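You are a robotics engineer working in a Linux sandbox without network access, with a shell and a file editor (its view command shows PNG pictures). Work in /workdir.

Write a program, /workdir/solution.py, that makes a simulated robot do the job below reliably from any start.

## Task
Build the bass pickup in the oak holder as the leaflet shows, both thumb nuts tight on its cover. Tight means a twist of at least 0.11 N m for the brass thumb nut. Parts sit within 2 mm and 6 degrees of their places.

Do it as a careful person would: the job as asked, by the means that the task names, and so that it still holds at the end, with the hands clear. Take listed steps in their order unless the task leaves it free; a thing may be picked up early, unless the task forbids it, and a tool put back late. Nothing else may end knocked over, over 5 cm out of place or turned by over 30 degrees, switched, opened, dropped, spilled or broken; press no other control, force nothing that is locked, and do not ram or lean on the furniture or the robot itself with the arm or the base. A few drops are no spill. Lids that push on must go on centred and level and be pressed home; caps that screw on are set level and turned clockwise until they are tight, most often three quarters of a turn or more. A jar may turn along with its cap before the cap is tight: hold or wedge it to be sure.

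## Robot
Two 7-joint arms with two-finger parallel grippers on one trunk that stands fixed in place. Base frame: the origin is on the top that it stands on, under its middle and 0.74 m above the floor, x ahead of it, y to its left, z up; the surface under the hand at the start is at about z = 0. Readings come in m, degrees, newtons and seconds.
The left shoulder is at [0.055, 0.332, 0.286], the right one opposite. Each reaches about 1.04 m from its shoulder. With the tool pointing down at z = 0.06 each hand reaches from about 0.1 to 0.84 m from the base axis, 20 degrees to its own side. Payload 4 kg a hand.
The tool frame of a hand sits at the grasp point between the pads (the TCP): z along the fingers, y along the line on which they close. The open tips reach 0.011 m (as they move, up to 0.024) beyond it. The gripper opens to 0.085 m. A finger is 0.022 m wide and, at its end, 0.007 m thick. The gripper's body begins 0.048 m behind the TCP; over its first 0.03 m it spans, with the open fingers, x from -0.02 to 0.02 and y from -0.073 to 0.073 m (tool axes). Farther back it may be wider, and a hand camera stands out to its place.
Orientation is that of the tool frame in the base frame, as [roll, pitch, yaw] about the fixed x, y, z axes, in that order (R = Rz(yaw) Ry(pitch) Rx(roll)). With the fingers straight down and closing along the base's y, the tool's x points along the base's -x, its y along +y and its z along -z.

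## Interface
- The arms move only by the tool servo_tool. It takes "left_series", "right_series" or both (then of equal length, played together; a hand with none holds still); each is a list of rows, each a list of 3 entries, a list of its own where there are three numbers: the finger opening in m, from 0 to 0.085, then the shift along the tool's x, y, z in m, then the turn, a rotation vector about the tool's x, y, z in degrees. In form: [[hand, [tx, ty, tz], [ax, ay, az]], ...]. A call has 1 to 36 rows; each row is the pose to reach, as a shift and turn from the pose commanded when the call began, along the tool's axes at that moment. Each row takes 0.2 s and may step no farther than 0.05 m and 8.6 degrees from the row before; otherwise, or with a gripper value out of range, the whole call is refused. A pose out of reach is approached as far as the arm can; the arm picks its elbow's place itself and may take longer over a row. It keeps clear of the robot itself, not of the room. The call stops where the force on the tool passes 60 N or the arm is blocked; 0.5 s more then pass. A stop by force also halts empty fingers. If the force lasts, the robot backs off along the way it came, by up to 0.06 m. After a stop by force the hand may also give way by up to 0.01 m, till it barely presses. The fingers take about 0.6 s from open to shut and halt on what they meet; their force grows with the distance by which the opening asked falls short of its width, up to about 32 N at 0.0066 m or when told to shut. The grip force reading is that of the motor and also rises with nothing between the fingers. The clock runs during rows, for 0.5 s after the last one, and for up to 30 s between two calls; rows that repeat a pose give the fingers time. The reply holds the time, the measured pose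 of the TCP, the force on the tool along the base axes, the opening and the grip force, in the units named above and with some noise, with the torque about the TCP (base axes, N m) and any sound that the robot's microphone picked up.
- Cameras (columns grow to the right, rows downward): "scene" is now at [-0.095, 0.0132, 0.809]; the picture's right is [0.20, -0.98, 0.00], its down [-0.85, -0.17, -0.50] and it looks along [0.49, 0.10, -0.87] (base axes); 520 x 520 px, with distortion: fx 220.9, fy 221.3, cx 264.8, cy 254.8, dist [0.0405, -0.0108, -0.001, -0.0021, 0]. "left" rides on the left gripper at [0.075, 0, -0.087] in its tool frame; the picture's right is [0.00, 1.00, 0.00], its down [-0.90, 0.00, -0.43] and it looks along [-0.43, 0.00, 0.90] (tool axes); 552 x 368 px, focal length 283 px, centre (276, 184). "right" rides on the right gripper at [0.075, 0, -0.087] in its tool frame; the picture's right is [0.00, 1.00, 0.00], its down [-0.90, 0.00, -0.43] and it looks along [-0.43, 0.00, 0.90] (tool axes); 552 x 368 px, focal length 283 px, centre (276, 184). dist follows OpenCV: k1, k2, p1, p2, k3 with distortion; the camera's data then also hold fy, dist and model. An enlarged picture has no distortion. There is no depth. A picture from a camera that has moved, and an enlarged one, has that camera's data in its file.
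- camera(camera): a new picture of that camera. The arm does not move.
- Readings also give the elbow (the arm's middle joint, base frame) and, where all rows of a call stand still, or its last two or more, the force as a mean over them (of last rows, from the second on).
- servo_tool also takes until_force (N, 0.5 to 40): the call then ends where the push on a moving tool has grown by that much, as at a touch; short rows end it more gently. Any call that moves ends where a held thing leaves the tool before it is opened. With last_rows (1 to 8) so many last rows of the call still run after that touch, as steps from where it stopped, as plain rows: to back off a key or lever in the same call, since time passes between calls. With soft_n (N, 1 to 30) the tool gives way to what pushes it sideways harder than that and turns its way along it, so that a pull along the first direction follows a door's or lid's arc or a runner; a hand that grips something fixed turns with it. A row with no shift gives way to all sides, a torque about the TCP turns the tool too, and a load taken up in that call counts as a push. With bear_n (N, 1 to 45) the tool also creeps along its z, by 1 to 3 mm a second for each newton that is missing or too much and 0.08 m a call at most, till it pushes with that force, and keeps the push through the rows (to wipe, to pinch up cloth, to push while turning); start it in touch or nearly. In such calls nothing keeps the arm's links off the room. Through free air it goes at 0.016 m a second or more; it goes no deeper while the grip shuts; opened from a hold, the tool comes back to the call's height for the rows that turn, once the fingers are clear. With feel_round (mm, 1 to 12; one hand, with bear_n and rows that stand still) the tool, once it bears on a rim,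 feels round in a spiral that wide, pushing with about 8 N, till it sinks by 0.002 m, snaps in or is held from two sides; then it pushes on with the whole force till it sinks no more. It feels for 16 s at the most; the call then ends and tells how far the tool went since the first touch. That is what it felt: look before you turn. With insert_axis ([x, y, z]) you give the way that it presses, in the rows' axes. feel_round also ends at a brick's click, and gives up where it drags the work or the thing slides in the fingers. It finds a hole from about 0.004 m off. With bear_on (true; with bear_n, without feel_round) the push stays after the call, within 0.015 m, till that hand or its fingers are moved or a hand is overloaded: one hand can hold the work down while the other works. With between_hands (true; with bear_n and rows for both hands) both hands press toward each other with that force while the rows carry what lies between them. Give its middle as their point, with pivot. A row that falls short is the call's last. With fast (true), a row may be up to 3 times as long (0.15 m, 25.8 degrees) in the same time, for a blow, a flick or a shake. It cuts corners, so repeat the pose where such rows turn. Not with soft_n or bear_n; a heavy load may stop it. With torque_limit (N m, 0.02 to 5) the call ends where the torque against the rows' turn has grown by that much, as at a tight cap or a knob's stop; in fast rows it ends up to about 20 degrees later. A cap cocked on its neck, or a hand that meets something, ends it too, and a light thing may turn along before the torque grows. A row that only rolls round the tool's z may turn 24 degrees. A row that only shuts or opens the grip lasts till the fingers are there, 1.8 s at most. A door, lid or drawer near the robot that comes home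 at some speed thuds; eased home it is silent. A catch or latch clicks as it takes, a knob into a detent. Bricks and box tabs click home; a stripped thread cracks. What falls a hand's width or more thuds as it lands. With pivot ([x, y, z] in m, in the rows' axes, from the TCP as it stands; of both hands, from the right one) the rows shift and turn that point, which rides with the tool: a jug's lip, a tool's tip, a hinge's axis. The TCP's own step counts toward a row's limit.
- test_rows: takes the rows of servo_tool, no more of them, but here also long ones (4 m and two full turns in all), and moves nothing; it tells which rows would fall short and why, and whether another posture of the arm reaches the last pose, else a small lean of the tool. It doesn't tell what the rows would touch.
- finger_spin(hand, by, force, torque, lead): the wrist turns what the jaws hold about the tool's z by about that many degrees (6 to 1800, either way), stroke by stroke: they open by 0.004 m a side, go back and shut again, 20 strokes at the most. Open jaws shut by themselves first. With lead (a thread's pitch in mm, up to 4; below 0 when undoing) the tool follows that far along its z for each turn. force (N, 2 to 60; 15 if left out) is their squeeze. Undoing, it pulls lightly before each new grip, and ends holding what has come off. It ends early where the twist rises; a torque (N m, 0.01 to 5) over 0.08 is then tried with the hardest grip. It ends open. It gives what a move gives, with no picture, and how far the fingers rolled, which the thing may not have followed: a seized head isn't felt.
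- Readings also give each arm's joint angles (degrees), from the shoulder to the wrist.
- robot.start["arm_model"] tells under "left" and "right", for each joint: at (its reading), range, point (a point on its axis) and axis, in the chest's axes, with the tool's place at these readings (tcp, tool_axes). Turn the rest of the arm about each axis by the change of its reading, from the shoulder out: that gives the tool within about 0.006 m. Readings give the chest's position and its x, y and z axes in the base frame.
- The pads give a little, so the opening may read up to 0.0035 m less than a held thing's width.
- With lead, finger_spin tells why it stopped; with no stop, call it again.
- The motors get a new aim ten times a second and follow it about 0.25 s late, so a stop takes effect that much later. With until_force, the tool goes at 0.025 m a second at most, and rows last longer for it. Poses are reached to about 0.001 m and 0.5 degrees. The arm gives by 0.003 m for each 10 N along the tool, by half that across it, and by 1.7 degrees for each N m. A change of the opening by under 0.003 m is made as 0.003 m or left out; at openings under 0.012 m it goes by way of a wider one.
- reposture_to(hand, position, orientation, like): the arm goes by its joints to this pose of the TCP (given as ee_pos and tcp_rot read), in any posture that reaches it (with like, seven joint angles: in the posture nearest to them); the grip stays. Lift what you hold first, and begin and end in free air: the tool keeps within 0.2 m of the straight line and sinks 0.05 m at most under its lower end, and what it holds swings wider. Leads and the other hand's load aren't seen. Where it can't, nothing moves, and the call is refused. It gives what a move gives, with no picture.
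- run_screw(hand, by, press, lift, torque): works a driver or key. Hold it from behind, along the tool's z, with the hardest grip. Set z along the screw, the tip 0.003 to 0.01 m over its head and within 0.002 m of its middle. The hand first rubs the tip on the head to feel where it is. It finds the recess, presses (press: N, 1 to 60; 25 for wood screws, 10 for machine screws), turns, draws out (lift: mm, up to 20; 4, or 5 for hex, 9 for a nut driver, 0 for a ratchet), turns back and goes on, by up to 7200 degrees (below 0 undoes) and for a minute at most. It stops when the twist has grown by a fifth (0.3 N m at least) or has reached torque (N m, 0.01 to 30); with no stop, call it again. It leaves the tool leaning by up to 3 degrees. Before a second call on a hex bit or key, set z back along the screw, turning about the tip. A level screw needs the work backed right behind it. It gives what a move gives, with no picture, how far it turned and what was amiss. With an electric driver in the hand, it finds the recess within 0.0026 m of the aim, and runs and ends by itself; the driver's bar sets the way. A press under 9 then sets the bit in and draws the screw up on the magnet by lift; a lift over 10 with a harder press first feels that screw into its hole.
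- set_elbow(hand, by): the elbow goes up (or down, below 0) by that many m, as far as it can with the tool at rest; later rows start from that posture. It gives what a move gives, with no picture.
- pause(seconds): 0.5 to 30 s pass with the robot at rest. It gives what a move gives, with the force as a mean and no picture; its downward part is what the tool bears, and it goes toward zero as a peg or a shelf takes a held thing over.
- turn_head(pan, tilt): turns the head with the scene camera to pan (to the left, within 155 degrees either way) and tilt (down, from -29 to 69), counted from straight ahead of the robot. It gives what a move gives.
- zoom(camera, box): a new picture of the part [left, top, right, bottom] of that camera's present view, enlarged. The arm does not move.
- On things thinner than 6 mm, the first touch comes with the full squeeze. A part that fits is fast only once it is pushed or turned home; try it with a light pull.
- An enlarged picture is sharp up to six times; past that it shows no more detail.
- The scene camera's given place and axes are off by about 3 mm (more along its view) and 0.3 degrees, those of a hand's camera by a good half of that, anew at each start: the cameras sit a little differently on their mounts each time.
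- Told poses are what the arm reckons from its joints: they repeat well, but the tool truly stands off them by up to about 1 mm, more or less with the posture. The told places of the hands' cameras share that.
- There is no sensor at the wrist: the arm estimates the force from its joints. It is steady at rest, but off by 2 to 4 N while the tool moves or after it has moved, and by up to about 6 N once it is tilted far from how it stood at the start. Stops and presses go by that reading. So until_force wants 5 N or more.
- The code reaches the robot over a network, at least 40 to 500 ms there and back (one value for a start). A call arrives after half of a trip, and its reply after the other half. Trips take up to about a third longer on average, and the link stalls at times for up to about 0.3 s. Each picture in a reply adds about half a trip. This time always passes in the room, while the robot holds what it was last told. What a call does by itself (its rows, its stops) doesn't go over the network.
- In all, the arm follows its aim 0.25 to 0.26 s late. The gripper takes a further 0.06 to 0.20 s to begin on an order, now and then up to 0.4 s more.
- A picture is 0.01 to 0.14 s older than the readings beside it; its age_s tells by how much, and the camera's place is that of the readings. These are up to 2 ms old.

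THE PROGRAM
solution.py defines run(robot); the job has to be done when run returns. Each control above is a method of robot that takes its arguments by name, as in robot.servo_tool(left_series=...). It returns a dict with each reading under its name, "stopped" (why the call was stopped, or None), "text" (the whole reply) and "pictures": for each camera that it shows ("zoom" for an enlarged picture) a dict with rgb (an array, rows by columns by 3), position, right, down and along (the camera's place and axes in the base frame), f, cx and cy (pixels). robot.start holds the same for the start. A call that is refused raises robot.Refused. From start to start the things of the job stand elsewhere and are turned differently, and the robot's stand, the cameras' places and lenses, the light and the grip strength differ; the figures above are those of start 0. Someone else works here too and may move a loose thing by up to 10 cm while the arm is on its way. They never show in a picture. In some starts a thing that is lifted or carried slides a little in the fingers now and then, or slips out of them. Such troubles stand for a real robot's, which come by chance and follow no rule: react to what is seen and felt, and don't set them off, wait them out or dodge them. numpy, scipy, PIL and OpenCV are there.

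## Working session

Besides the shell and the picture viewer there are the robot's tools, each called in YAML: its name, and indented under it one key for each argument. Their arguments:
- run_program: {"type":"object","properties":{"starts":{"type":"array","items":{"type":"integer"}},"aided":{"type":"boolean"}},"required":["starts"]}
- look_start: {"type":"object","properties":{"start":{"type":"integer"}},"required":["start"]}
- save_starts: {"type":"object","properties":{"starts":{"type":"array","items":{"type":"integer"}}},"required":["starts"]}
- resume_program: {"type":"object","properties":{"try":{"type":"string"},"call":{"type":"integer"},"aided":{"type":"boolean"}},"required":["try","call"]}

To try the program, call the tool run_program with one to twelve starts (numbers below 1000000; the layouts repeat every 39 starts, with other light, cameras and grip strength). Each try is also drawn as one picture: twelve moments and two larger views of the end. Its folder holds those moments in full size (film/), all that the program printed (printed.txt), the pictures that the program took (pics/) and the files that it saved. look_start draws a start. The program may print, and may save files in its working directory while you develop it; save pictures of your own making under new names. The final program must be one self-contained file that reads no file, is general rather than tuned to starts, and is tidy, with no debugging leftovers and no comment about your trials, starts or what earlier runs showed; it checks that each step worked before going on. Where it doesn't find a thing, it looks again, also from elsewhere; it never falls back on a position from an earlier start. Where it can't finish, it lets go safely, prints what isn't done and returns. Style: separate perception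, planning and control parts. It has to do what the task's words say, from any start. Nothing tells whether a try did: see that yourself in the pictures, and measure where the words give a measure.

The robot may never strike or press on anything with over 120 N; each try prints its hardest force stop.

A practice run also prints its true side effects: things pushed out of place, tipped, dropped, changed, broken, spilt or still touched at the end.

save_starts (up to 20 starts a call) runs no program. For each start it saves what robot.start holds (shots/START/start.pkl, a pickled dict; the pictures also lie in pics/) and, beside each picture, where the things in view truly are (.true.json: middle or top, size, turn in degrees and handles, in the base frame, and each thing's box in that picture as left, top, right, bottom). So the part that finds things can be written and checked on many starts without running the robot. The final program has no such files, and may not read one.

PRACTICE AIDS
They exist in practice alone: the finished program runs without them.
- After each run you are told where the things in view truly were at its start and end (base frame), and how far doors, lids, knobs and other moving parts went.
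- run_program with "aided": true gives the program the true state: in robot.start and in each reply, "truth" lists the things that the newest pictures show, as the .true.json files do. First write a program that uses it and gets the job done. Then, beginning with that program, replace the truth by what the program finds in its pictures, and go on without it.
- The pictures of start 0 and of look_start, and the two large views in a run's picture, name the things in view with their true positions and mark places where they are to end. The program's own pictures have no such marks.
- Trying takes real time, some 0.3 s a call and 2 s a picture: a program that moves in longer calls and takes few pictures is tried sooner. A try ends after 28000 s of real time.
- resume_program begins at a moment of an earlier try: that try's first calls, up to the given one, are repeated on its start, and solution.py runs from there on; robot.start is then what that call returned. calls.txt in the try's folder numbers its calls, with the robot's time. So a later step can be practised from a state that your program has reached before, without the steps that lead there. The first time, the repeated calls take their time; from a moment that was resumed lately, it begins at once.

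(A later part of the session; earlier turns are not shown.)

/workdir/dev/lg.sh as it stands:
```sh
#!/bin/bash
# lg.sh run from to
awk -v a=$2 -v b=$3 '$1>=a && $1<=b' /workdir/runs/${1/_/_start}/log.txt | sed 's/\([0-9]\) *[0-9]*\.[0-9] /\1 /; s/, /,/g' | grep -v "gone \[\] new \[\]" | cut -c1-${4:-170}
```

run_program:
  starts: [0,2,6,10,12,17,18,19,20,24,29,32]
  aided: true

```text
start 0: the program ran to its end; ended at 1569 s after 673 calls; force stops 0; side effects: none; picture: runs/018_start0/film.png
truly, at the start (base frame, m): pickup base plate middle [0.435, 0.107, 0.019], turned -110.0 degrees; bar magnet middle [0.21, 0.035, 0.003], turned -63.0 degrees; wound coil middle [0.139, 0.186, 0.007], turned -84.0 degrees; bar magnet middle [0.535, -0.226, 0.003], turned 123.0 degrees; wound coil middle [0.541, 0.365, 0.007], turned -73.0 degrees; steel pole middle [0.353, 0.367, 0.01], turned 124.0 degrees; steel pole middle [0.229, -0.016, 0.005], turned -155.0 degrees; steel pole middle [0.407, 0.223, 0.01], turned 45.0 degrees; steel pole middle [0.224, 0.171, 0.01], turned 97.0 degrees; steel pole middle [0.469, -0.044, 0.01], turned -91.0 degrees; steel pole middle [0.394, 0.364, 0.01], turned -124.0 degrees; steel pole middle [0.329, 0.238, 0.01], turned 164.0 degrees; steel pole middle [0.239, 0.141, 0.01], turned 56.0 degrees; steel pole middle [0.173, 0.38, 0.01], turned -134.0 degrees; steel pole middle [0.373, 0.29, 0.01], turned 69.0 degrees; pickup cover middle [0.402, -0.153, 0.012], turned -40.0 degrees
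truly, at the end (base frame, m): pickup base plate middle [0.334, 0.077, 0.035], turned -90.0 degrees; bar magnet middle [0.346, 0.077, 0.024], turned -90.0 degrees; wound coil middle [0.346, 0.076, 0.035], turned 90.0 degrees; bar magnet middle [0.321, 0.077, 0.024], turned 90.0 degrees; wound coil middle [0.321, 0.076, 0.035], turned -90.0 degrees; steel pole middle [0.321, 0.094, 0.037], turned -125.0 degrees; steel pole middle [0.242, -0.01, 0.005], turned 26.0 degrees; steel pole middle [0.346, 0.076, 0.037], turned 11.0 degrees; steel pole middle [0.321, 0.058, 0.037], turned 156.0 degrees; steel pole middle [0.346, 0.094, 0.037], turned -54.0 degrees; steel pole middle [0.321, 0.04, 0.037], turned -147.0 degrees; steel pole middle [0.346, 0.058, 0.037], turned 130.0 degrees; steel pole middle [0.346, 0.04, 0.037], turned 169.0 degrees; steel pole middle [0.321, 0.076, 0.037], turned 171.0 degrees; steel pole middle [0.346, 0.112, 0.037], turned 59.0 degrees; pickup cover middle [0.402, -0.153, 0.012], turned -40.0 degrees
Giving up: the near pole 5 could not be put in: the pole cannot be got at.
Not done: near pole 5, cover, right thumb nut, left thumb nut.
setbacks: 66 magnet has slipped out of fingers; 256 pole has slipped out of fingers; 262 pole cannot be got at (54)
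real time 1483 cpu 375

start 2: the program ran to its end; ended at 946 s after 458 calls; force stops 0; side effects: none; picture: runs/018_start2/film.png
truly, at the start (base frame, m): pickup base plate middle [0.436, -0.105, 0.019], turned 111.0 degrees; bar magnet middle [0.448, 0.124, 0.003], turned 164.0 degrees; wound coil middle [0.426, 0.051, 0.007], turned 156.0 degrees; bar magnet middle [0.48, -0.255, 0.003], turned 18.0 degrees; wound coil middle [0.48, 0.373, 0.007], turned -138.0 degrees; steel pole middle [0.423, 0.253, 0.01], turned -176.0 degrees; steel pole middle [0.336, 0.315, 0.01], turned 94.0 degrees; steel pole middle [0.19, 0.232, 0.01], turned -170.0 degrees; steel pole middle [0.381, 0.188, 0.01], turned 85.0 degrees; steel pole middle [0.246, 0.101, 0.01], turned -161.0 degrees; steel pole middle [0.451, 0.142, 0.005], turned 162.0 degrees; steel pole middle [0.249, 0.07, 0.01], turned -102.0 degrees; steel pole middle [0.368, 0.327, 0.01], turned 39.0 degrees; steel pole middle [0.337, 0.219, 0.01], turned -156.0 degrees; pickup cover middle [0.245, -0.157, 0.012], turned -102.0 degrees; brass thumb nut middle [0.21, 0.128, 0.006], turned 141.0 degrees
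truly, at the end (base frame, m): pickup base plate middle [0.334, 0.077, 0.035], turned 90.0 degrees; bar magnet middle [0.322, 0.077, 0.024], turned 91.0 degrees; wound coil middle [0.346, 0.077, 0.035], turned 91.0 degrees; wound coil middle [0.322, 0.077, 0.035], turned 91.0 degrees; steel pole middle [0.322, 0.041, 0.037], turned 169.0 degrees; steel pole middle [0.323, 0.077, 0.037], turned 57.0 degrees; steel pole middle [0.322, 0.095, 0.037], turned -101.0 degrees; steel pole middle [0.346, 0.077, 0.037], turned 73.0 degrees; steel pole middle [0.346, 0.059, 0.037], turned -146.0 degrees; steel pole middle [0.321, 0.113, 0.037], turned 123.0 degrees; steel pole middle [0.346, 0.041, 0.037], turned -56.0 degrees; steel pole middle [0.322, 0.059, 0.037], turned 58.0 degrees; steel pole middle [0.346, 0.095, 0.037], turned -168.0 degrees; pickup cover middle [0.334, 0.077, 0.033], turned -90.0 degrees; brass thumb nut middle [0.21, 0.128, 0.006], turned 141.0 degrees; brass thumb nut middle [0.216, 0.184, 0.006], turned -146.0 degrees
Giving up: no cover is to be found.
Not done: cover, right thumb nut, left thumb nut.
setbacks: 287 fingers did not get hold of pole; 291 pole cannot be got at; 293 pole has gone from its place (6)
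real time 942 cpu 140

start 6: the program ran to its end; ended at 1231 s after 429 calls; force stops 0; side effects: none; picture: runs/018_start6/film.png
truly, at the start (base frame, m): pickup base plate middle [0.185, -0.052, 0.019], turned -115.0 degrees; bar magnet middle [0.442, 0.09, 0.003], turned -30.0 degrees; bar magnet middle [0.446, -0.055, 0.003], turned -85.0 degrees; wound coil middle [0.451, 0.204, 0.007], turned -64.0 degrees; steel pole middle [0.3, 0.274, 0.01], turned 113.0 degrees; steel pole middle [0.359, 0.418, 0.01], turned 6.0 degrees; steel pole middle [0.432, 0.355, 0.01], turned 4.0 degrees; steel pole middle [0.272, 0.155, 0.01], turned -173.0 degrees; steel pole middle [0.447, 0.408, 0.01], turned -86.0 degrees; steel pole middle [0.319, 0.347, 0.01], turned 43.0 degrees; steel pole middle [0.394, 0.407, 0.01], turned -26.0 degrees; steel pole middle [0.389, 0.265, 0.01], turned 46.0 degrees; pickup cover middle [0.367, -0.058, 0.012], turned 86.0 degrees; brass thumb nut middle [0.417, 0.321, 0.006], turned 62.0 degrees; brass thumb nut middle [0.176, 0.135, 0.006], turned -60.0 degrees; pole block middle [0.259, 0.392, 0.006], turned -90.0 degrees
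truly, at the end (base frame, m): pickup base plate middle [0.335, 0.177, 0.035], turned -90.0 degrees; wound coil middle [0.323, 0.177, 0.035], turned -90.0 degrees; wound coil middle [0.347, 0.177, 0.035], turned -90.0 degrees; steel pole middle [0.323, 0.195, 0.037], turned -118.0 degrees; steel pole middle [0.323, 0.213, 0.037], turned 101.0 degrees; steel pole middle [0.323, 0.141, 0.037], turned -25.0 degrees; steel pole middle [0.347, 0.195, 0.037], turned -33.0 degrees; steel pole middle [0.323, 0.159, 0.037], turned -123.0 degrees; steel pole middle [0.347, 0.177, 0.037], turned -4.0 degrees; steel pole middle [0.347, 0.213, 0.037], turned -56.0 degrees; steel pole middle [0.323, 0.177, 0.037], turned -145.0 degrees; steel pole middle [0.347, 0.159, 0.037], turned -37.0 degrees; pickup cover middle [0.335, 0.177, 0.033], turned 90.0 degrees; brass thumb nut middle [0.334, 0.241, 0.051], turned -62.0 degrees; brass thumb nut middle [0.335, 0.113, 0.051], turned -123.0 degrees
The pickup is built and both thumb nuts are tight.
setbacks: 67 fingers did not get hold of magnet; 70 magnet has gone from its place (2)
real time 1142 cpu 104

start 10: the program ran to its end; ended at 2063 s after 551 calls; force stops 0; side effects: none; picture: runs/018_start10/film.png
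truly, at the start (base frame, m): pickup base plate middle [0.215, -0.141, 0.019], turned -83.0 degrees; bar magnet middle [0.315, -0.111, 0.003], turned 66.0 degrees; wound coil middle [0.389, 0.167, 0.007], turned 88.0 degrees; bar magnet middle [0.392, -0.084, 0.003], turned -122.0 degrees; wound coil middle [0.225, 0.066, 0.007], turned 95.0 degrees; steel pole middle [0.157, 0.174, 0.01], turned 7.0 degrees; steel pole middle [0.265, 0.179, 0.01], turned 83.0 degrees; steel pole middle [0.189, 0.311, 0.01], turned 133.0 degrees; steel pole middle [0.514, 0.339, 0.01], turned -77.0 degrees; steel pole middle [0.173, 0.13, 0.01], turned 23.0 degrees; steel pole middle [0.407, 0.349, 0.01], turned 169.0 degrees; steel pole middle [0.474, 0.366, 0.01], turned 95.0 degrees; steel pole middle [0.434, 0.029, 0.01], turned -16.0 degrees; steel pole middle [0.408, 0.247, 0.01], turned -62.0 degrees; pickup cover middle [0.466, 0.131, 0.012], turned -86.0 degrees; brass thumb nut middle [0.27, 0.101, 0.006], turned 109.0 degrees
truly, at the end (base frame, m): pickup base plate middle [0.334, 0.078, 0.035], turned -90.0 degrees; bar magnet middle [0.346, 0.078, 0.024], turned 90.0 degrees; wound coil middle [0.346, 0.077, 0.035], turned 89.0 degrees; bar magnet middle [0.322, 0.077, 0.024], turned -91.0 degrees; wound coil middle [0.322, 0.078, 0.035], turned 89.0 degrees; steel pole middle [0.322, 0.077, 0.037], turned 34.0 degrees; steel pole middle [0.346, 0.06, 0.037], turned 78.0 degrees; steel pole middle [0.323, 0.114, 0.037], turned -124.0 degrees; steel pole middle [0.322, 0.096, 0.037], turned 175.0 degrees; steel pole middle [0.322, 0.042, 0.037], turned -97.0 degrees; steel pole middle [0.322, 0.06, 0.037], turned 79.0 degrees; steel pole middle [0.346, 0.096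, 0.037], turned 145.0 degrees; steel pole middle [0.346, 0.114, 0.037], turned 55.0 degrees; steel pole middle [0.346, 0.041, 0.037], turned 33.0 degrees; steel pole middle [0.346, 0.077, 0.037], turned -98.0 degrees; pickup cover middle [0.335, 0.077, 0.033], turned -90.0 degrees
The pickup is built and both thumb nuts are tight.
setbacks: 52 fingers did not get hold of magnet; 78 fingers did not get hold of magnet; 137 pole cannot be got at (24)
real time 1937 cpu 191

start 12: the program ran to its end; ended at 1328 s after 748 calls; force stops 0; side effects: none; picture: runs/018_start12/film.png
truly, at the start (base frame, m): pickup base plate middle [0.161, 0.113, 0.019], turned 88.0 degrees; bar magnet middle [0.475, 0.368, 0.003], turned 82.0 degrees; wound coil middle [0.061, 0.478, 0.007], turned -85.0 degrees; bar magnet middle [0.404, 0.116, 0.003], turned 69.0 degrees; wound coil middle [0.402, 0.448, 0.007], turned -89.0 degrees; steel pole middle [0.323, 0.504, 0.01], turned -146.0 degrees; steel pole middle [0.451, 0.291, 0.01], turned 150.0 degrees; steel pole middle [0.223, 0.34, 0.01], turned 136.0 degrees; steel pole middle [0.447, 0.205, 0.01], turned -122.0 degrees; steel pole middle [0.442, 0.57, 0.01], turned -77.0 degrees; steel pole middle [0.252, 0.388, 0.01], turned -67.0 degrees; steel pole middle [0.448, 0.249, 0.01], turned -158.0 degrees; steel pole middle [0.451, 0.342, 0.005], turned 84.0 degrees; pickup cover middle [0.291, 0.031, 0.012], turned 80.0 degrees; brass thumb nut middle [0.269, 0.162, 0.006], turned -161.0 degrees; brass thumb nut middle [0.39, 0.22, 0.006], turned -113.0 degrees
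truly, at the end (base frame, m): pickup base plate middle [0.153, 0.057, 0.019], turned 60.0 degrees; bar magnet middle [0.475, 0.368, 0.003], turned 82.0 degrees; wound coil middle [0.061, 0.478, 0.007], turned -85.0 degrees; bar magnet middle [0.404, 0.116, 0.003], turned 69.0 degrees; wound coil middle [0.402, 0.448, 0.007], turned -89.0 degrees; steel pole middle [0.323, 0.504, 0.01], turned -146.0 degrees; steel pole middle [0.451, 0.291, 0.01], turned 150.0 degrees; steel pole middle [0.203, 0.406, 0.01], turned -157.0 degrees; steel pole middle [0.223, 0.34, 0.01], turned 136.0 degrees; steel pole middle [0.447, 0.205, 0.01], turned -122.0 degrees; steel pole middle [0.442, 0.57, 0.01], turned -77.0 degrees; steel pole middle [0.252, 0.388, 0.01], turned -67.0 degrees; steel pole middle [0.448, 0.249, 0.01], turned -158.0 degrees; steel pole middle [0.144, 0.375, 0.01], turned 140.0 degrees; steel pole middle [0.451, 0.342, 0.005], turned 84.0 degrees; pickup cover middle [0.291, 0.031, 0.012], turned 80.0 degrees
Giving up: the base plate could not be put in: the fingers did not get hold of the pole.
Not done: base plate, far magnet, near magnet, far coil, near coil, far pole 1, far pole 2, far pole 3, far pole 4, far pole 5, near pole 1, near pole 2, near pole 3, near pole 4, near pole 5, cover, right thumb nut, left thumb nut.
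setbacks: 274 pole has gone from its place; 289 fingers did not get hold of pole; 296 fingers did not get hold of pole (18)
real time 1070 cpu 154

start 17: the program ran to its end; ended at 1488 s after 679 calls; force stops 0; side effects: none; picture: runs/018_start17/film.png
truly, at the start (base frame, m): pickup base plate middle [0.135, 0.008, 0.019], turned -79.0 degrees; bar magnet middle [0.246, 0.029, 0.003], turned -49.0 degrees; wound coil middle [0.143, 0.2, 0.007], turned 168.0 degrees; bar magnet middle [0.472, -0.21, 0.003], turned -140.0 degrees; wound coil middle [0.424, -0.039, 0.007], turned 77.0 degrees; steel pole middle [0.427, 0.281, 0.01], turned 121.0 degrees; steel pole middle [0.346, 0.232, 0.01], turned 144.0 degrees; steel pole middle [0.432, 0.106, 0.01], turned 71.0 degrees; steel pole middle [0.412, 0.147, 0.01], turned 66.0 degrees; steel pole middle [0.441, 0.208, 0.01], turned -128.0 degrees; steel pole middle [0.471, 0.128, 0.01], turned -167.0 degrees; steel pole middle [0.385, 0.32, 0.01], turned -95.0 degrees; steel pole middle [0.432, 0.053, 0.01], turned -57.0 degrees; pickup cover middle [0.283, -0.115, 0.012], turned -105.0 degrees; brass thumb nut middle [0.364, 0.28, 0.006], turned 45.0 degrees; brass thumb nut middle [0.475, 0.096, 0.006], turned -160.0 degrees
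truly, at the end (base frame, m): pickup base plate middle [0.335, 0.078, 0.035], turned -90.0 degrees; bar magnet middle [0.346, 0.072, 0.029], turned -97.0 degrees; wound coil middle [0.143, 0.2, 0.007], turned 168.0 degrees; bar magnet middle [0.112, 0.111, 0.003], turned 103.0 degrees; wound coil middle [0.424, -0.039, 0.007], turned 77.0 degrees; steel pole middle [0.132, 0.154, 0.005], turned -78.0 degrees; steel pole middle [0.427, 0.281, 0.01], turned 121.0 degrees; steel pole middle [0.346, 0.232, 0.01], turned 144.0 degrees; steel pole middle [0.432, 0.106, 0.01], turned 71.0 degrees; steel pole middle [0.412, 0.147, 0.01], turned 66.0 degrees; steel pole middle [0.441, 0.208, 0.01], turned -128.0 degrees; steel pole middle [0.471, 0.128, 0.01], turned -167.0 degrees; steel pole middle [0.385, 0.32, 0.01], turned -95.0 degrees; steel pole middle [0.432, 0.053, 0.01], turned -57.0 degrees; pickup cover middle [0.283, -0.115, 0.012], turned -105.0 degrees; brass thumb nut middle [0.364, 0.28, 0.006], turned 45.0 degrees
Giving up: the far magnet could not be put in: the magnet has slipped out of the fingers.
Not done: far magnet, near magnet, far coil, near coil, far pole 1, far pole 2, far pole 3, far pole 4, far pole 5, near pole 1, near pole 2, near pole 3, near pole 4, near pole 5, cover, right thumb nut, left thumb nut.
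setbacks: 51 right arm was stopped on its way; 51 magnet has slipped out of fingers; 60 magnet has gone from its place (12)
real time 1236 cpu 214

start 18: the program ran to its end; ended at 270 s after 106 calls; force stops 0; side effects: none; picture: runs/018_start18/film.png
truly, at the start (base frame, m): pickup base plate middle [0.193, -0.054, 0.019], turned 60.0 degrees; bar magnet middle [0.399, 0.177, 0.003], turned -140.0 degrees; wound coil middle [0.079, 0.458, 0.007], turned -148.0 degrees; bar magnet middle [0.333, 0.068, 0.003], turned -101.0 degrees; wound coil middle [0.385, 0.306, 0.007], turned 167.0 degrees; steel pole middle [0.3, 0.406, 0.01], turned 32.0 degrees; steel pole middle [0.413, 0.419, 0.01], turned 157.0 degrees; steel pole middle [0.335, 0.366, 0.01], turned 12.0 degrees; steel pole middle [0.275, 0.369, 0.01], turned -90.0 degrees; steel pole middle [0.157, 0.271, 0.01], turned 150.0 degrees; steel pole middle [0.225, 0.235, 0.01], turned -22.0 degrees; steel pole middle [0.269, 0.505, 0.01], turned 128.0 degrees; steel pole middle [0.228, 0.072, 0.01], turned -29.0 degrees; pickup cover middle [0.415, -0.116, 0.012], turned -142.0 degrees; brass thumb nut middle [0.44, 0.061, 0.006], turned -44.0 degrees; brass thumb nut middle [0.162, 0.152, 0.006], turned 138.0 degrees
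truly, at the end (base frame, m): pickup base plate middle [0.284, 0.178, 0.035], turned 90.0 degrees; bar magnet middle [0.297, 0.178, 0.024], turned -90.0 degrees; wound coil middle [0.079, 0.458, 0.007], turned -148.0 degrees; bar magnet middle [0.272, 0.178, 0.024], turned -89.0 degrees; wound coil middle [0.296, 0.178, 0.035], turned -90.0 degrees; steel pole middle [0.3, 0.406, 0.01], turned 32.0 degrees; steel pole middle [0.413, 0.419, 0.01], turned 157.0 degrees; steel pole middle [0.335, 0.366, 0.01], turned 12.0 degrees; steel pole middle [0.275, 0.369, 0.01], turned -90.0 degrees; steel pole middle [0.157, 0.271, 0.01], turned 150.0 degrees; steel pole middle [0.225, 0.235, 0.01], turned -22.0 degrees; steel pole middle [0.269, 0.505, 0.01], turned 128.0 degrees; steel pole middle [0.228, 0.072, 0.01], turned -29.0 degrees; pickup cover middle [0.415, -0.116, 0.012], turned -142.0 degrees; brass thumb nut middle [0.44, 0.061, 0.006], turned -44.0 degrees; brass thumb nut middle [0.162, 0.152, 0.006], turned 138.0 degrees
Giving up: the near coil could not be put in: the right arm has no way to its next place.
Not done: near coil, far pole 1, far pole 2, far pole 3, far pole 4, far pole 5, near pole 1, near pole 2, near pole 3, near pole 4, near pole 5, cover, right thumb nut, left thumb nut.
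setbacks: 106 right arm has no way to its next place; 106 right arm has no way to its next place; 106 right arm has no way to its next place (40)
real time 1435 cpu 615

start 19: the program ran to its end; ended at 920 s after 400 calls; force stops 0; side effects: none; picture: runs/018_start19/film.png
truly, at the start (base frame, m): pickup base plate middle [0.164, -0.17, 0.019], turned -151.0 degrees; bar magnet middle [0.416, 0.016, 0.003], turned -93.0 degrees; wound coil middle [0.388, 0.175, 0.007], turned 153.0 degrees; bar magnet middle [0.364, -0.111, 0.003], turned 121.0 degrees; wound coil middle [0.431, 0.392, 0.007], turned -35.0 degrees; steel pole middle [0.353, 0.413, 0.01], turned 157.0 degrees; steel pole middle [0.383, 0.113, 0.01], turned 29.0 degrees; steel pole middle [0.265, 0.234, 0.006], turned 87.0 degrees; steel pole middle [0.353, 0.088, 0.01], turned -31.0 degrees; steel pole middle [0.366, -0.017, 0.01], turned -146.0 degrees; pickup cover middle [0.289, -0.093, 0.012], turned -90.0 degrees; pickup leaflet middle [0.561, 0.11, 0.133], turned -93.0 degrees; pole block middle [0.209, 0.342, 0.006], turned -90.0 degrees; burnt valve middle [0.246, -0.301, 0.063], turned -105.0 degrees; scrap tray middle [0.379, -0.331, 0.015], turned -90.0 degrees; output valve middle [0.192, -0.301, 0.063], turned -62.0 degrees
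truly, at the end (base frame, m): pickup base plate middle [0.283, 0.126, 0.035], turned -90.0 degrees; bar magnet middle [0.296, 0.126, 0.024], turned -90.0 degrees; wound coil middle [0.296, 0.126, 0.035], turned 90.0 degrees; wound coil middle [0.271, 0.126, 0.035], turned -90.0 degrees; steel pole middle [0.271, 0.126, 0.037], turned 110.0 degrees; steel pole middle [0.295, 0.108, 0.037], turned 10.0 degrees; steel pole middle [0.265, 0.234, 0.006], turned 87.0 degrees; steel pole middle [0.296, 0.09, 0.037], turned -92.0 degrees; pickup cover middle [0.289, -0.093, 0.012], turned -90.0 degrees
Giving up: no pole is to be found.
Not done: near pole 5, cover, right thumb nut, left thumb nut.
setbacks:  (0)
real time 870 cpu 132

start 20: the program ran to its end; ended at 769 s after 256 calls; force stops 0; side effects: bp coil0 is still touched; picture: runs/018_start20/film.png
truly, at the start (base frame, m): pickup base plate middle [0.112, -0.082, 0.019], turned -180.0 degrees; bar magnet middle [0.185, 0.225, 0.003], turned -45.0 degrees; wound coil middle [0.047, 0.442, 0.007], turned 127.0 degrees; bar magnet middle [0.384, 0.059, 0.003], turned -49.0 degrees; wound coil middle [0.443, 0.513, 0.007], turned 38.0 degrees; steel pole middle [0.391, 0.298, 0.01], turned 85.0 degrees; steel pole middle [0.332, 0.524, 0.01], turned 1.0 degrees; steel pole middle [0.269, 0.058, 0.01], turned -103.0 degrees; steel pole middle [0.34, 0.377, 0.01], turned 6.0 degrees; steel pole middle [0.427, 0.354, 0.01], turned -162.0 degrees; steel pole middle [0.342, 0.277, 0.01], turned -35.0 degrees; pickup cover middle [0.274, -0.051, 0.012], turned 112.0 degrees; brass thumb nut middle [0.359, 0.334, 0.006], turned -159.0 degrees; pickup leaflet middle [0.57, 0.225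, 0.133], turned -90.0 degrees; pole block middle [0.209, 0.442, 0.006], turned -90.0 degrees; burnt valve middle [0.246, -0.201, 0.063], turned -105.0 degrees
truly, at the end (base frame, m): pickup base plate middle [0.284, 0.227, 0.035], turned 90.0 degrees; bar magnet middle [0.272, 0.226, 0.024], turned -90.0 degrees; wound coil middle [0.08, 0.467, 0.079], turned 169.0 degrees; wound coil middle [0.296, 0.227, 0.035], turned -90.0 degrees; steel pole middle [0.391, 0.298, 0.01], turned 85.0 degrees; steel pole middle [0.332, 0.524, 0.01], turned 1.0 degrees; steel pole middle [0.13, 0.505, 0.01], turned 11.0 degrees; steel pole middle [0.153, 0.422, 0.01], turned 169.0 degrees; steel pole middle [0.34, 0.377, 0.01], turned 6.0 degrees; steel pole middle [0.427, 0.354, 0.01], turned -162.0 degrees; steel pole middle [0.342, 0.277, 0.01], turned -35.0 degrees; pickup cover middle [0.274, -0.051, 0.012], turned 112.0 degrees; brass thumb nut middle [0.359, 0.334, 0.006], turned -159.0 degrees; pole block middle [0.209, 0.442, 0.006], turned -90.0 degrees
Giving up: the near coil could not be put in: there is no room to set the coil down.
Not done: near coil, far pole 1, far pole 2, far pole 3, far pole 4, far pole 5, near pole 1, near pole 2, near pole 3, near pole 4, near pole 5, cover, right thumb nut, left thumb nut.
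setbacks: 90 fingers did not get hold of magnet; 93 magnet has gone from its place; 256 there is no room to set coil down (32)
real time 1187 cpu 311

start 24: the program ran to its end; ended at 1241 s after 405 calls; force stops 0; side effects: none; picture: runs/018_start24/film.png
truly, at the start (base frame, m): pickup base plate middle [0.211, -0.028, 0.019], turned -169.0 degrees; bar magnet middle [0.429, -0.175, 0.003], turned 149.0 degrees; wound coil middle [0.186, 0.207, 0.007], turned 14.0 degrees; bar magnet middle [0.172, 0.061, 0.003], turned -9.0 degrees; wound coil middle [0.397, 0.358, 0.007], turned 42.0 degrees; steel pole middle [0.158, 0.285, 0.01], turned 69.0 degrees; steel pole middle [0.12, 0.154, 0.01], turned 154.0 degrees; steel pole middle [0.263, 0.226, 0.01], turned -157.0 degrees; steel pole middle [0.254, 0.16, 0.01], turned 117.0 degrees; steel pole middle [0.265, 0.131, 0.01], turned 20.0 degrees; steel pole middle [0.239, 0.077, 0.01], turned 153.0 degrees; steel pole middle [0.455, 0.233, 0.01], turned -128.0 degrees; steel pole middle [0.336, 0.451, 0.01], turned -74.0 degrees; steel pole middle [0.395, -0.01, 0.01], turned 83.0 degrees; steel pole middle [0.436, 0.088, 0.01], turned 107.0 degrees; pickup cover middle [0.239, -0.147, 0.012], turned 2.0 degrees
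truly, at the end (base frame, m): pickup base plate middle [0.334, 0.128, 0.035], turned -90.0 degrees; wound coil middle [0.346, 0.128, 0.035], turned -89.0 degrees; bar magnet middle [0.346, 0.128, 0.024], turned -90.0 degrees; wound coil middle [0.322, 0.127, 0.035], turned -89.0 degrees; steel pole middle [0.322, 0.146, 0.037], turned 167.0 degrees; steel pole middle [0.323, 0.128, 0.037], turned -168.0 degrees; steel pole middle [0.322, 0.11, 0.037], turned -78.0 degrees; steel pole middle [0.347, 0.11, 0.037], turned 123.0 degrees; steel pole middle [0.347, 0.092, 0.037], turned -35.0 degrees; steel pole middle [0.346, 0.128, 0.037], turned -174.0 degrees; steel pole middle [0.323, 0.092, 0.037], turned -162.0 degrees; steel pole middle [0.322, 0.164, 0.037], turned 147.0 degrees; steel pole middle [0.346, 0.164, 0.037], turned 102.0 degrees; steel pole middle [0.346, 0.146, 0.037], turned 102.0 degrees; pickup cover middle [0.334, 0.128, 0.033], turned -89.0 degrees; brass thumb nut middle [0.334, 0.064, 0.051], turned -74.0 degrees
The pickup is built and both thumb nuts are tight.
setbacks:  (0)
real time 1090 cpu 90

start 29: the program ran to its end; ended at 1627 s after 525 calls; force stops 0; side effects: pressed on wallx+ with the arm or base; picture: runs/018_start29/film.png
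truly, at the start (base frame, m): pickup base plate middle [0.073, 0.141, 0.019], turned -164.0 degrees; bar magnet middle [0.391, 0.144, 0.003], turned 41.0 degrees; wound coil middle [0.188, 0.366, 0.007], turned -10.0 degrees; bar magnet middle [0.462, 0.122, 0.003], turned 92.0 degrees; wound coil middle [0.451, 0.316, 0.007], turned -102.0 degrees; steel pole middle [0.407, 0.361, 0.01], turned 161.0 degrees; steel pole middle [0.417, 0.453, 0.01], turned -69.0 degrees; steel pole middle [0.458, 0.42, 0.01], turned -26.0 degrees; steel pole middle [0.408, 0.316, 0.01], turned -120.0 degrees; steel pole middle [0.398, 0.199, 0.01], turned -79.0 degrees; pickup cover middle [0.27, 0.086, 0.012], turned -73.0 degrees; pole block middle [0.259, 0.492, 0.006], turned -90.0 degrees; pickup leaflet middle [0.609, 0.307, 0.133], turned -93.0 degrees; burnt valve middle [0.296, -0.151, 0.063], turned -105.0 degrees; output valve middle [0.242, -0.151, 0.063], turned -62.0 degrees; scrap tray middle [0.429, -0.181, 0.015], turned -90.0 degrees
truly, at the end (base frame, m): pickup base plate middle [0.335, 0.277, 0.035], turned 90.0 degrees; wound coil middle [0.323, 0.277, 0.035], turned 90.0 degrees; wound coil middle [0.346, 0.277, 0.035], turned -90.0 degrees; steel pole middle [0.323, 0.24, 0.037], turned 79.0 degrees; steel pole middle [0.322, 0.277, 0.037], turned -100.0 degrees; steel pole middle [0.323, 0.258, 0.037], turned -36.0 degrees; steel pole middle [0.346, 0.277, 0.037], turned -101.0 degrees; steel pole middle [0.322, 0.312, 0.037], turned 82.0 degrees; steel pole middle [0.322, 0.295, 0.037], turned 79.0 degrees; steel pole middle [0.346, 0.313, 0.037], turned -11.0 degrees; steel pole middle [0.346, 0.295, 0.037], turned -11.0 degrees; pickup cover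 middle [0.335, 0.276, 0.033], turned -90.0 degrees; brass thumb nut middle [0.334, 0.341, 0.051], turned -57.0 degrees
The pickup is built and both thumb nuts are tight.
setbacks: 321 pole cannot be got at; 336 fingers did not get hold of pole (2)
real time 1462 cpu 133

start 32: the program ran to its end; ended at 1536 s after 508 calls; force stops 0; side effects: none; picture: runs/018_start32/film.png
truly, at the start (base frame, m): pickup base plate middle [0.18, 0.216, 0.019], turned 71.0 degrees; bar magnet middle [0.425, -0.04, 0.003], turned 96.0 degrees; wound coil middle [0.356, 0.51, 0.007], turned 180.0 degrees; bar magnet middle [0.26, -0.135, 0.003], turned 98.0 degrees; wound coil middle [0.44, 0.32, 0.007], turned 9.0 degrees; steel pole middle [0.353, 0.357, 0.01], turned 135.0 degrees; steel pole middle [0.45, 0.477, 0.01], turned 33.0 degrees; steel pole middle [0.399, 0.13, 0.01], turned 2.0 degrees; steel pole middle [0.307, 0.298, 0.01], turned 120.0 degrees; steel pole middle [0.398, 0.102, 0.01], turned -73.0 degrees; steel pole middle [0.411, 0.242, 0.01], turned -171.0 degrees; steel pole middle [0.45, 0.102, 0.01], turned 14.0 degrees; pickup cover middle [0.348, -0.038, 0.012], turned -76.0 degrees; brass thumb nut middle [0.341, 0.415, 0.006], turned -90.0 degrees; brass thumb nut middle [0.439, 0.205, 0.006], turned 153.0 degrees; pickup leaflet middle [0.617, 0.177, 0.133], turned -89.0 degrees
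truly, at the end (base frame, m): pickup base plate middle [0.334, 0.177, 0.035], turned 90.0 degrees; wound coil middle [0.322, 0.177, 0.035], turned 89.0 degrees; wound coil middle [0.346, 0.177, 0.035], turned -91.0 degrees; steel pole middle [0.323, 0.213, 0.037], turned -34.0 degrees; steel pole middle [0.322, 0.195, 0.037], turned 32.0 degrees; steel pole middle [0.346, 0.213, 0.037], turned 124.0 degrees; steel pole middle [0.322, 0.177, 0.037], turned 10.0 degrees; steel pole middle [0.345, 0.14, 0.037], turned 49.0 degrees; steel pole middle [0.322, 0.141, 0.037], turned 98.0 degrees; steel pole middle [0.345, 0.159, 0.037], turned -129.0 degrees; steel pole middle [0.346, 0.177, 0.037], turned 169.0 degrees; steel pole middle [0.346, 0.195, 0.037], turned 11.0 degrees; pickup cover middle [0.334, 0.176, 0.033], turned -91.0 degrees; brass thumb nut middle [0.334, 0.241, 0.051], turned -98.0 degrees; brass thumb nut middle [0.333, 0.113, 0.051], turned -33.0 degrees
The pickup is built and both thumb nuts are tight.
setbacks: 67 right arm was stopped on its way; 67 magnet has slipped out of fingers; 188 fingers did not get hold of coil (4)
real time 1478 cpu 181
```

```bash
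cd /workdir; dev/lg.sh 018_0 246 275 200 | grep -v "register\|lower\|held\|remeas"; echo; dev/lg.sh 018_0 640 673 200 | grep -v "register\|lower\|held\|remeas" | tail -12
```

```text
 246 insert near pole 2 True
 249 attempt == near pole 2 open
 250 inspect True [-0.0,0.1,0.0,-0.1,-0.0,0.0] s0.99
 250 attempt == near pole 2 done
 250 fetching [pole@[351.9,366.9,9.5] h0 up1.00 s0.72,Move(right [349.8,363.3,32.8] tilt-10 yaw-120 gap25 c9.5)]
 252 fetching [pole@[352.8,367.2,9.5] h0 up1.00 s0.88,Move(right [350.7,363.5,32.9] tilt-10 yaw-120 gap25 c7.7)]
 256 !! SETBACK near pole 3 the pole has slipped out of the fingers
 259 look_at [[352.3,367.1,20.0],210] -> view
 259 attempt == near pole 3 open
 259 fetching [None,None]
 259 fetching [None,None]
 262 look_at [[22.5,304.0,4.7]] -> view
 262 observe gone [] new ['pole@[173.9,380.0,9.5] h0 up1.00 s0.94']
 262 !! SETBACK near pole 3 the pole cannot be got at
 262 fetching [pole@[173.9,380.0,9.5] h0 up1.00 s0.94,Move(right [181.1,375.9,31.8] tilt20 yaw150 gap25 c8.6)]
 266 fetching [pole@[173.3,380.5,9.5] h0 up1.00 s0.66,Move(right [180.4,376.3,31.8] tilt20 yaw150 gap25 c7.8)]
 272 bring [near pole 3] -> Move(right [321.5,67.2,59.0] tilt20 yaw90 gap13 c5.1)

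 656 look_at [[53.2,376.5,8.0]] -> view
 658 look_at [[153.7,176.7,8.0]] -> view
 658 fetching [None,None]
 658 fetching [None,None]
 662 look_at [[22.5,304.0,4.7]] -> view
 662 !! SETBACK near pole 5 the pole cannot be got at
 664 look_at [[513.5,237.6,8.0]] -> view
 666 look_at [[514.0,37.6,8.0]] -> view
 666 fetching [None,None]
 666 fetching [None,None]
 669 look_at [[22.5,304.0,4.7]] -> view
 669 !! SETBACK near pole 5 the pole cannot be got at
```

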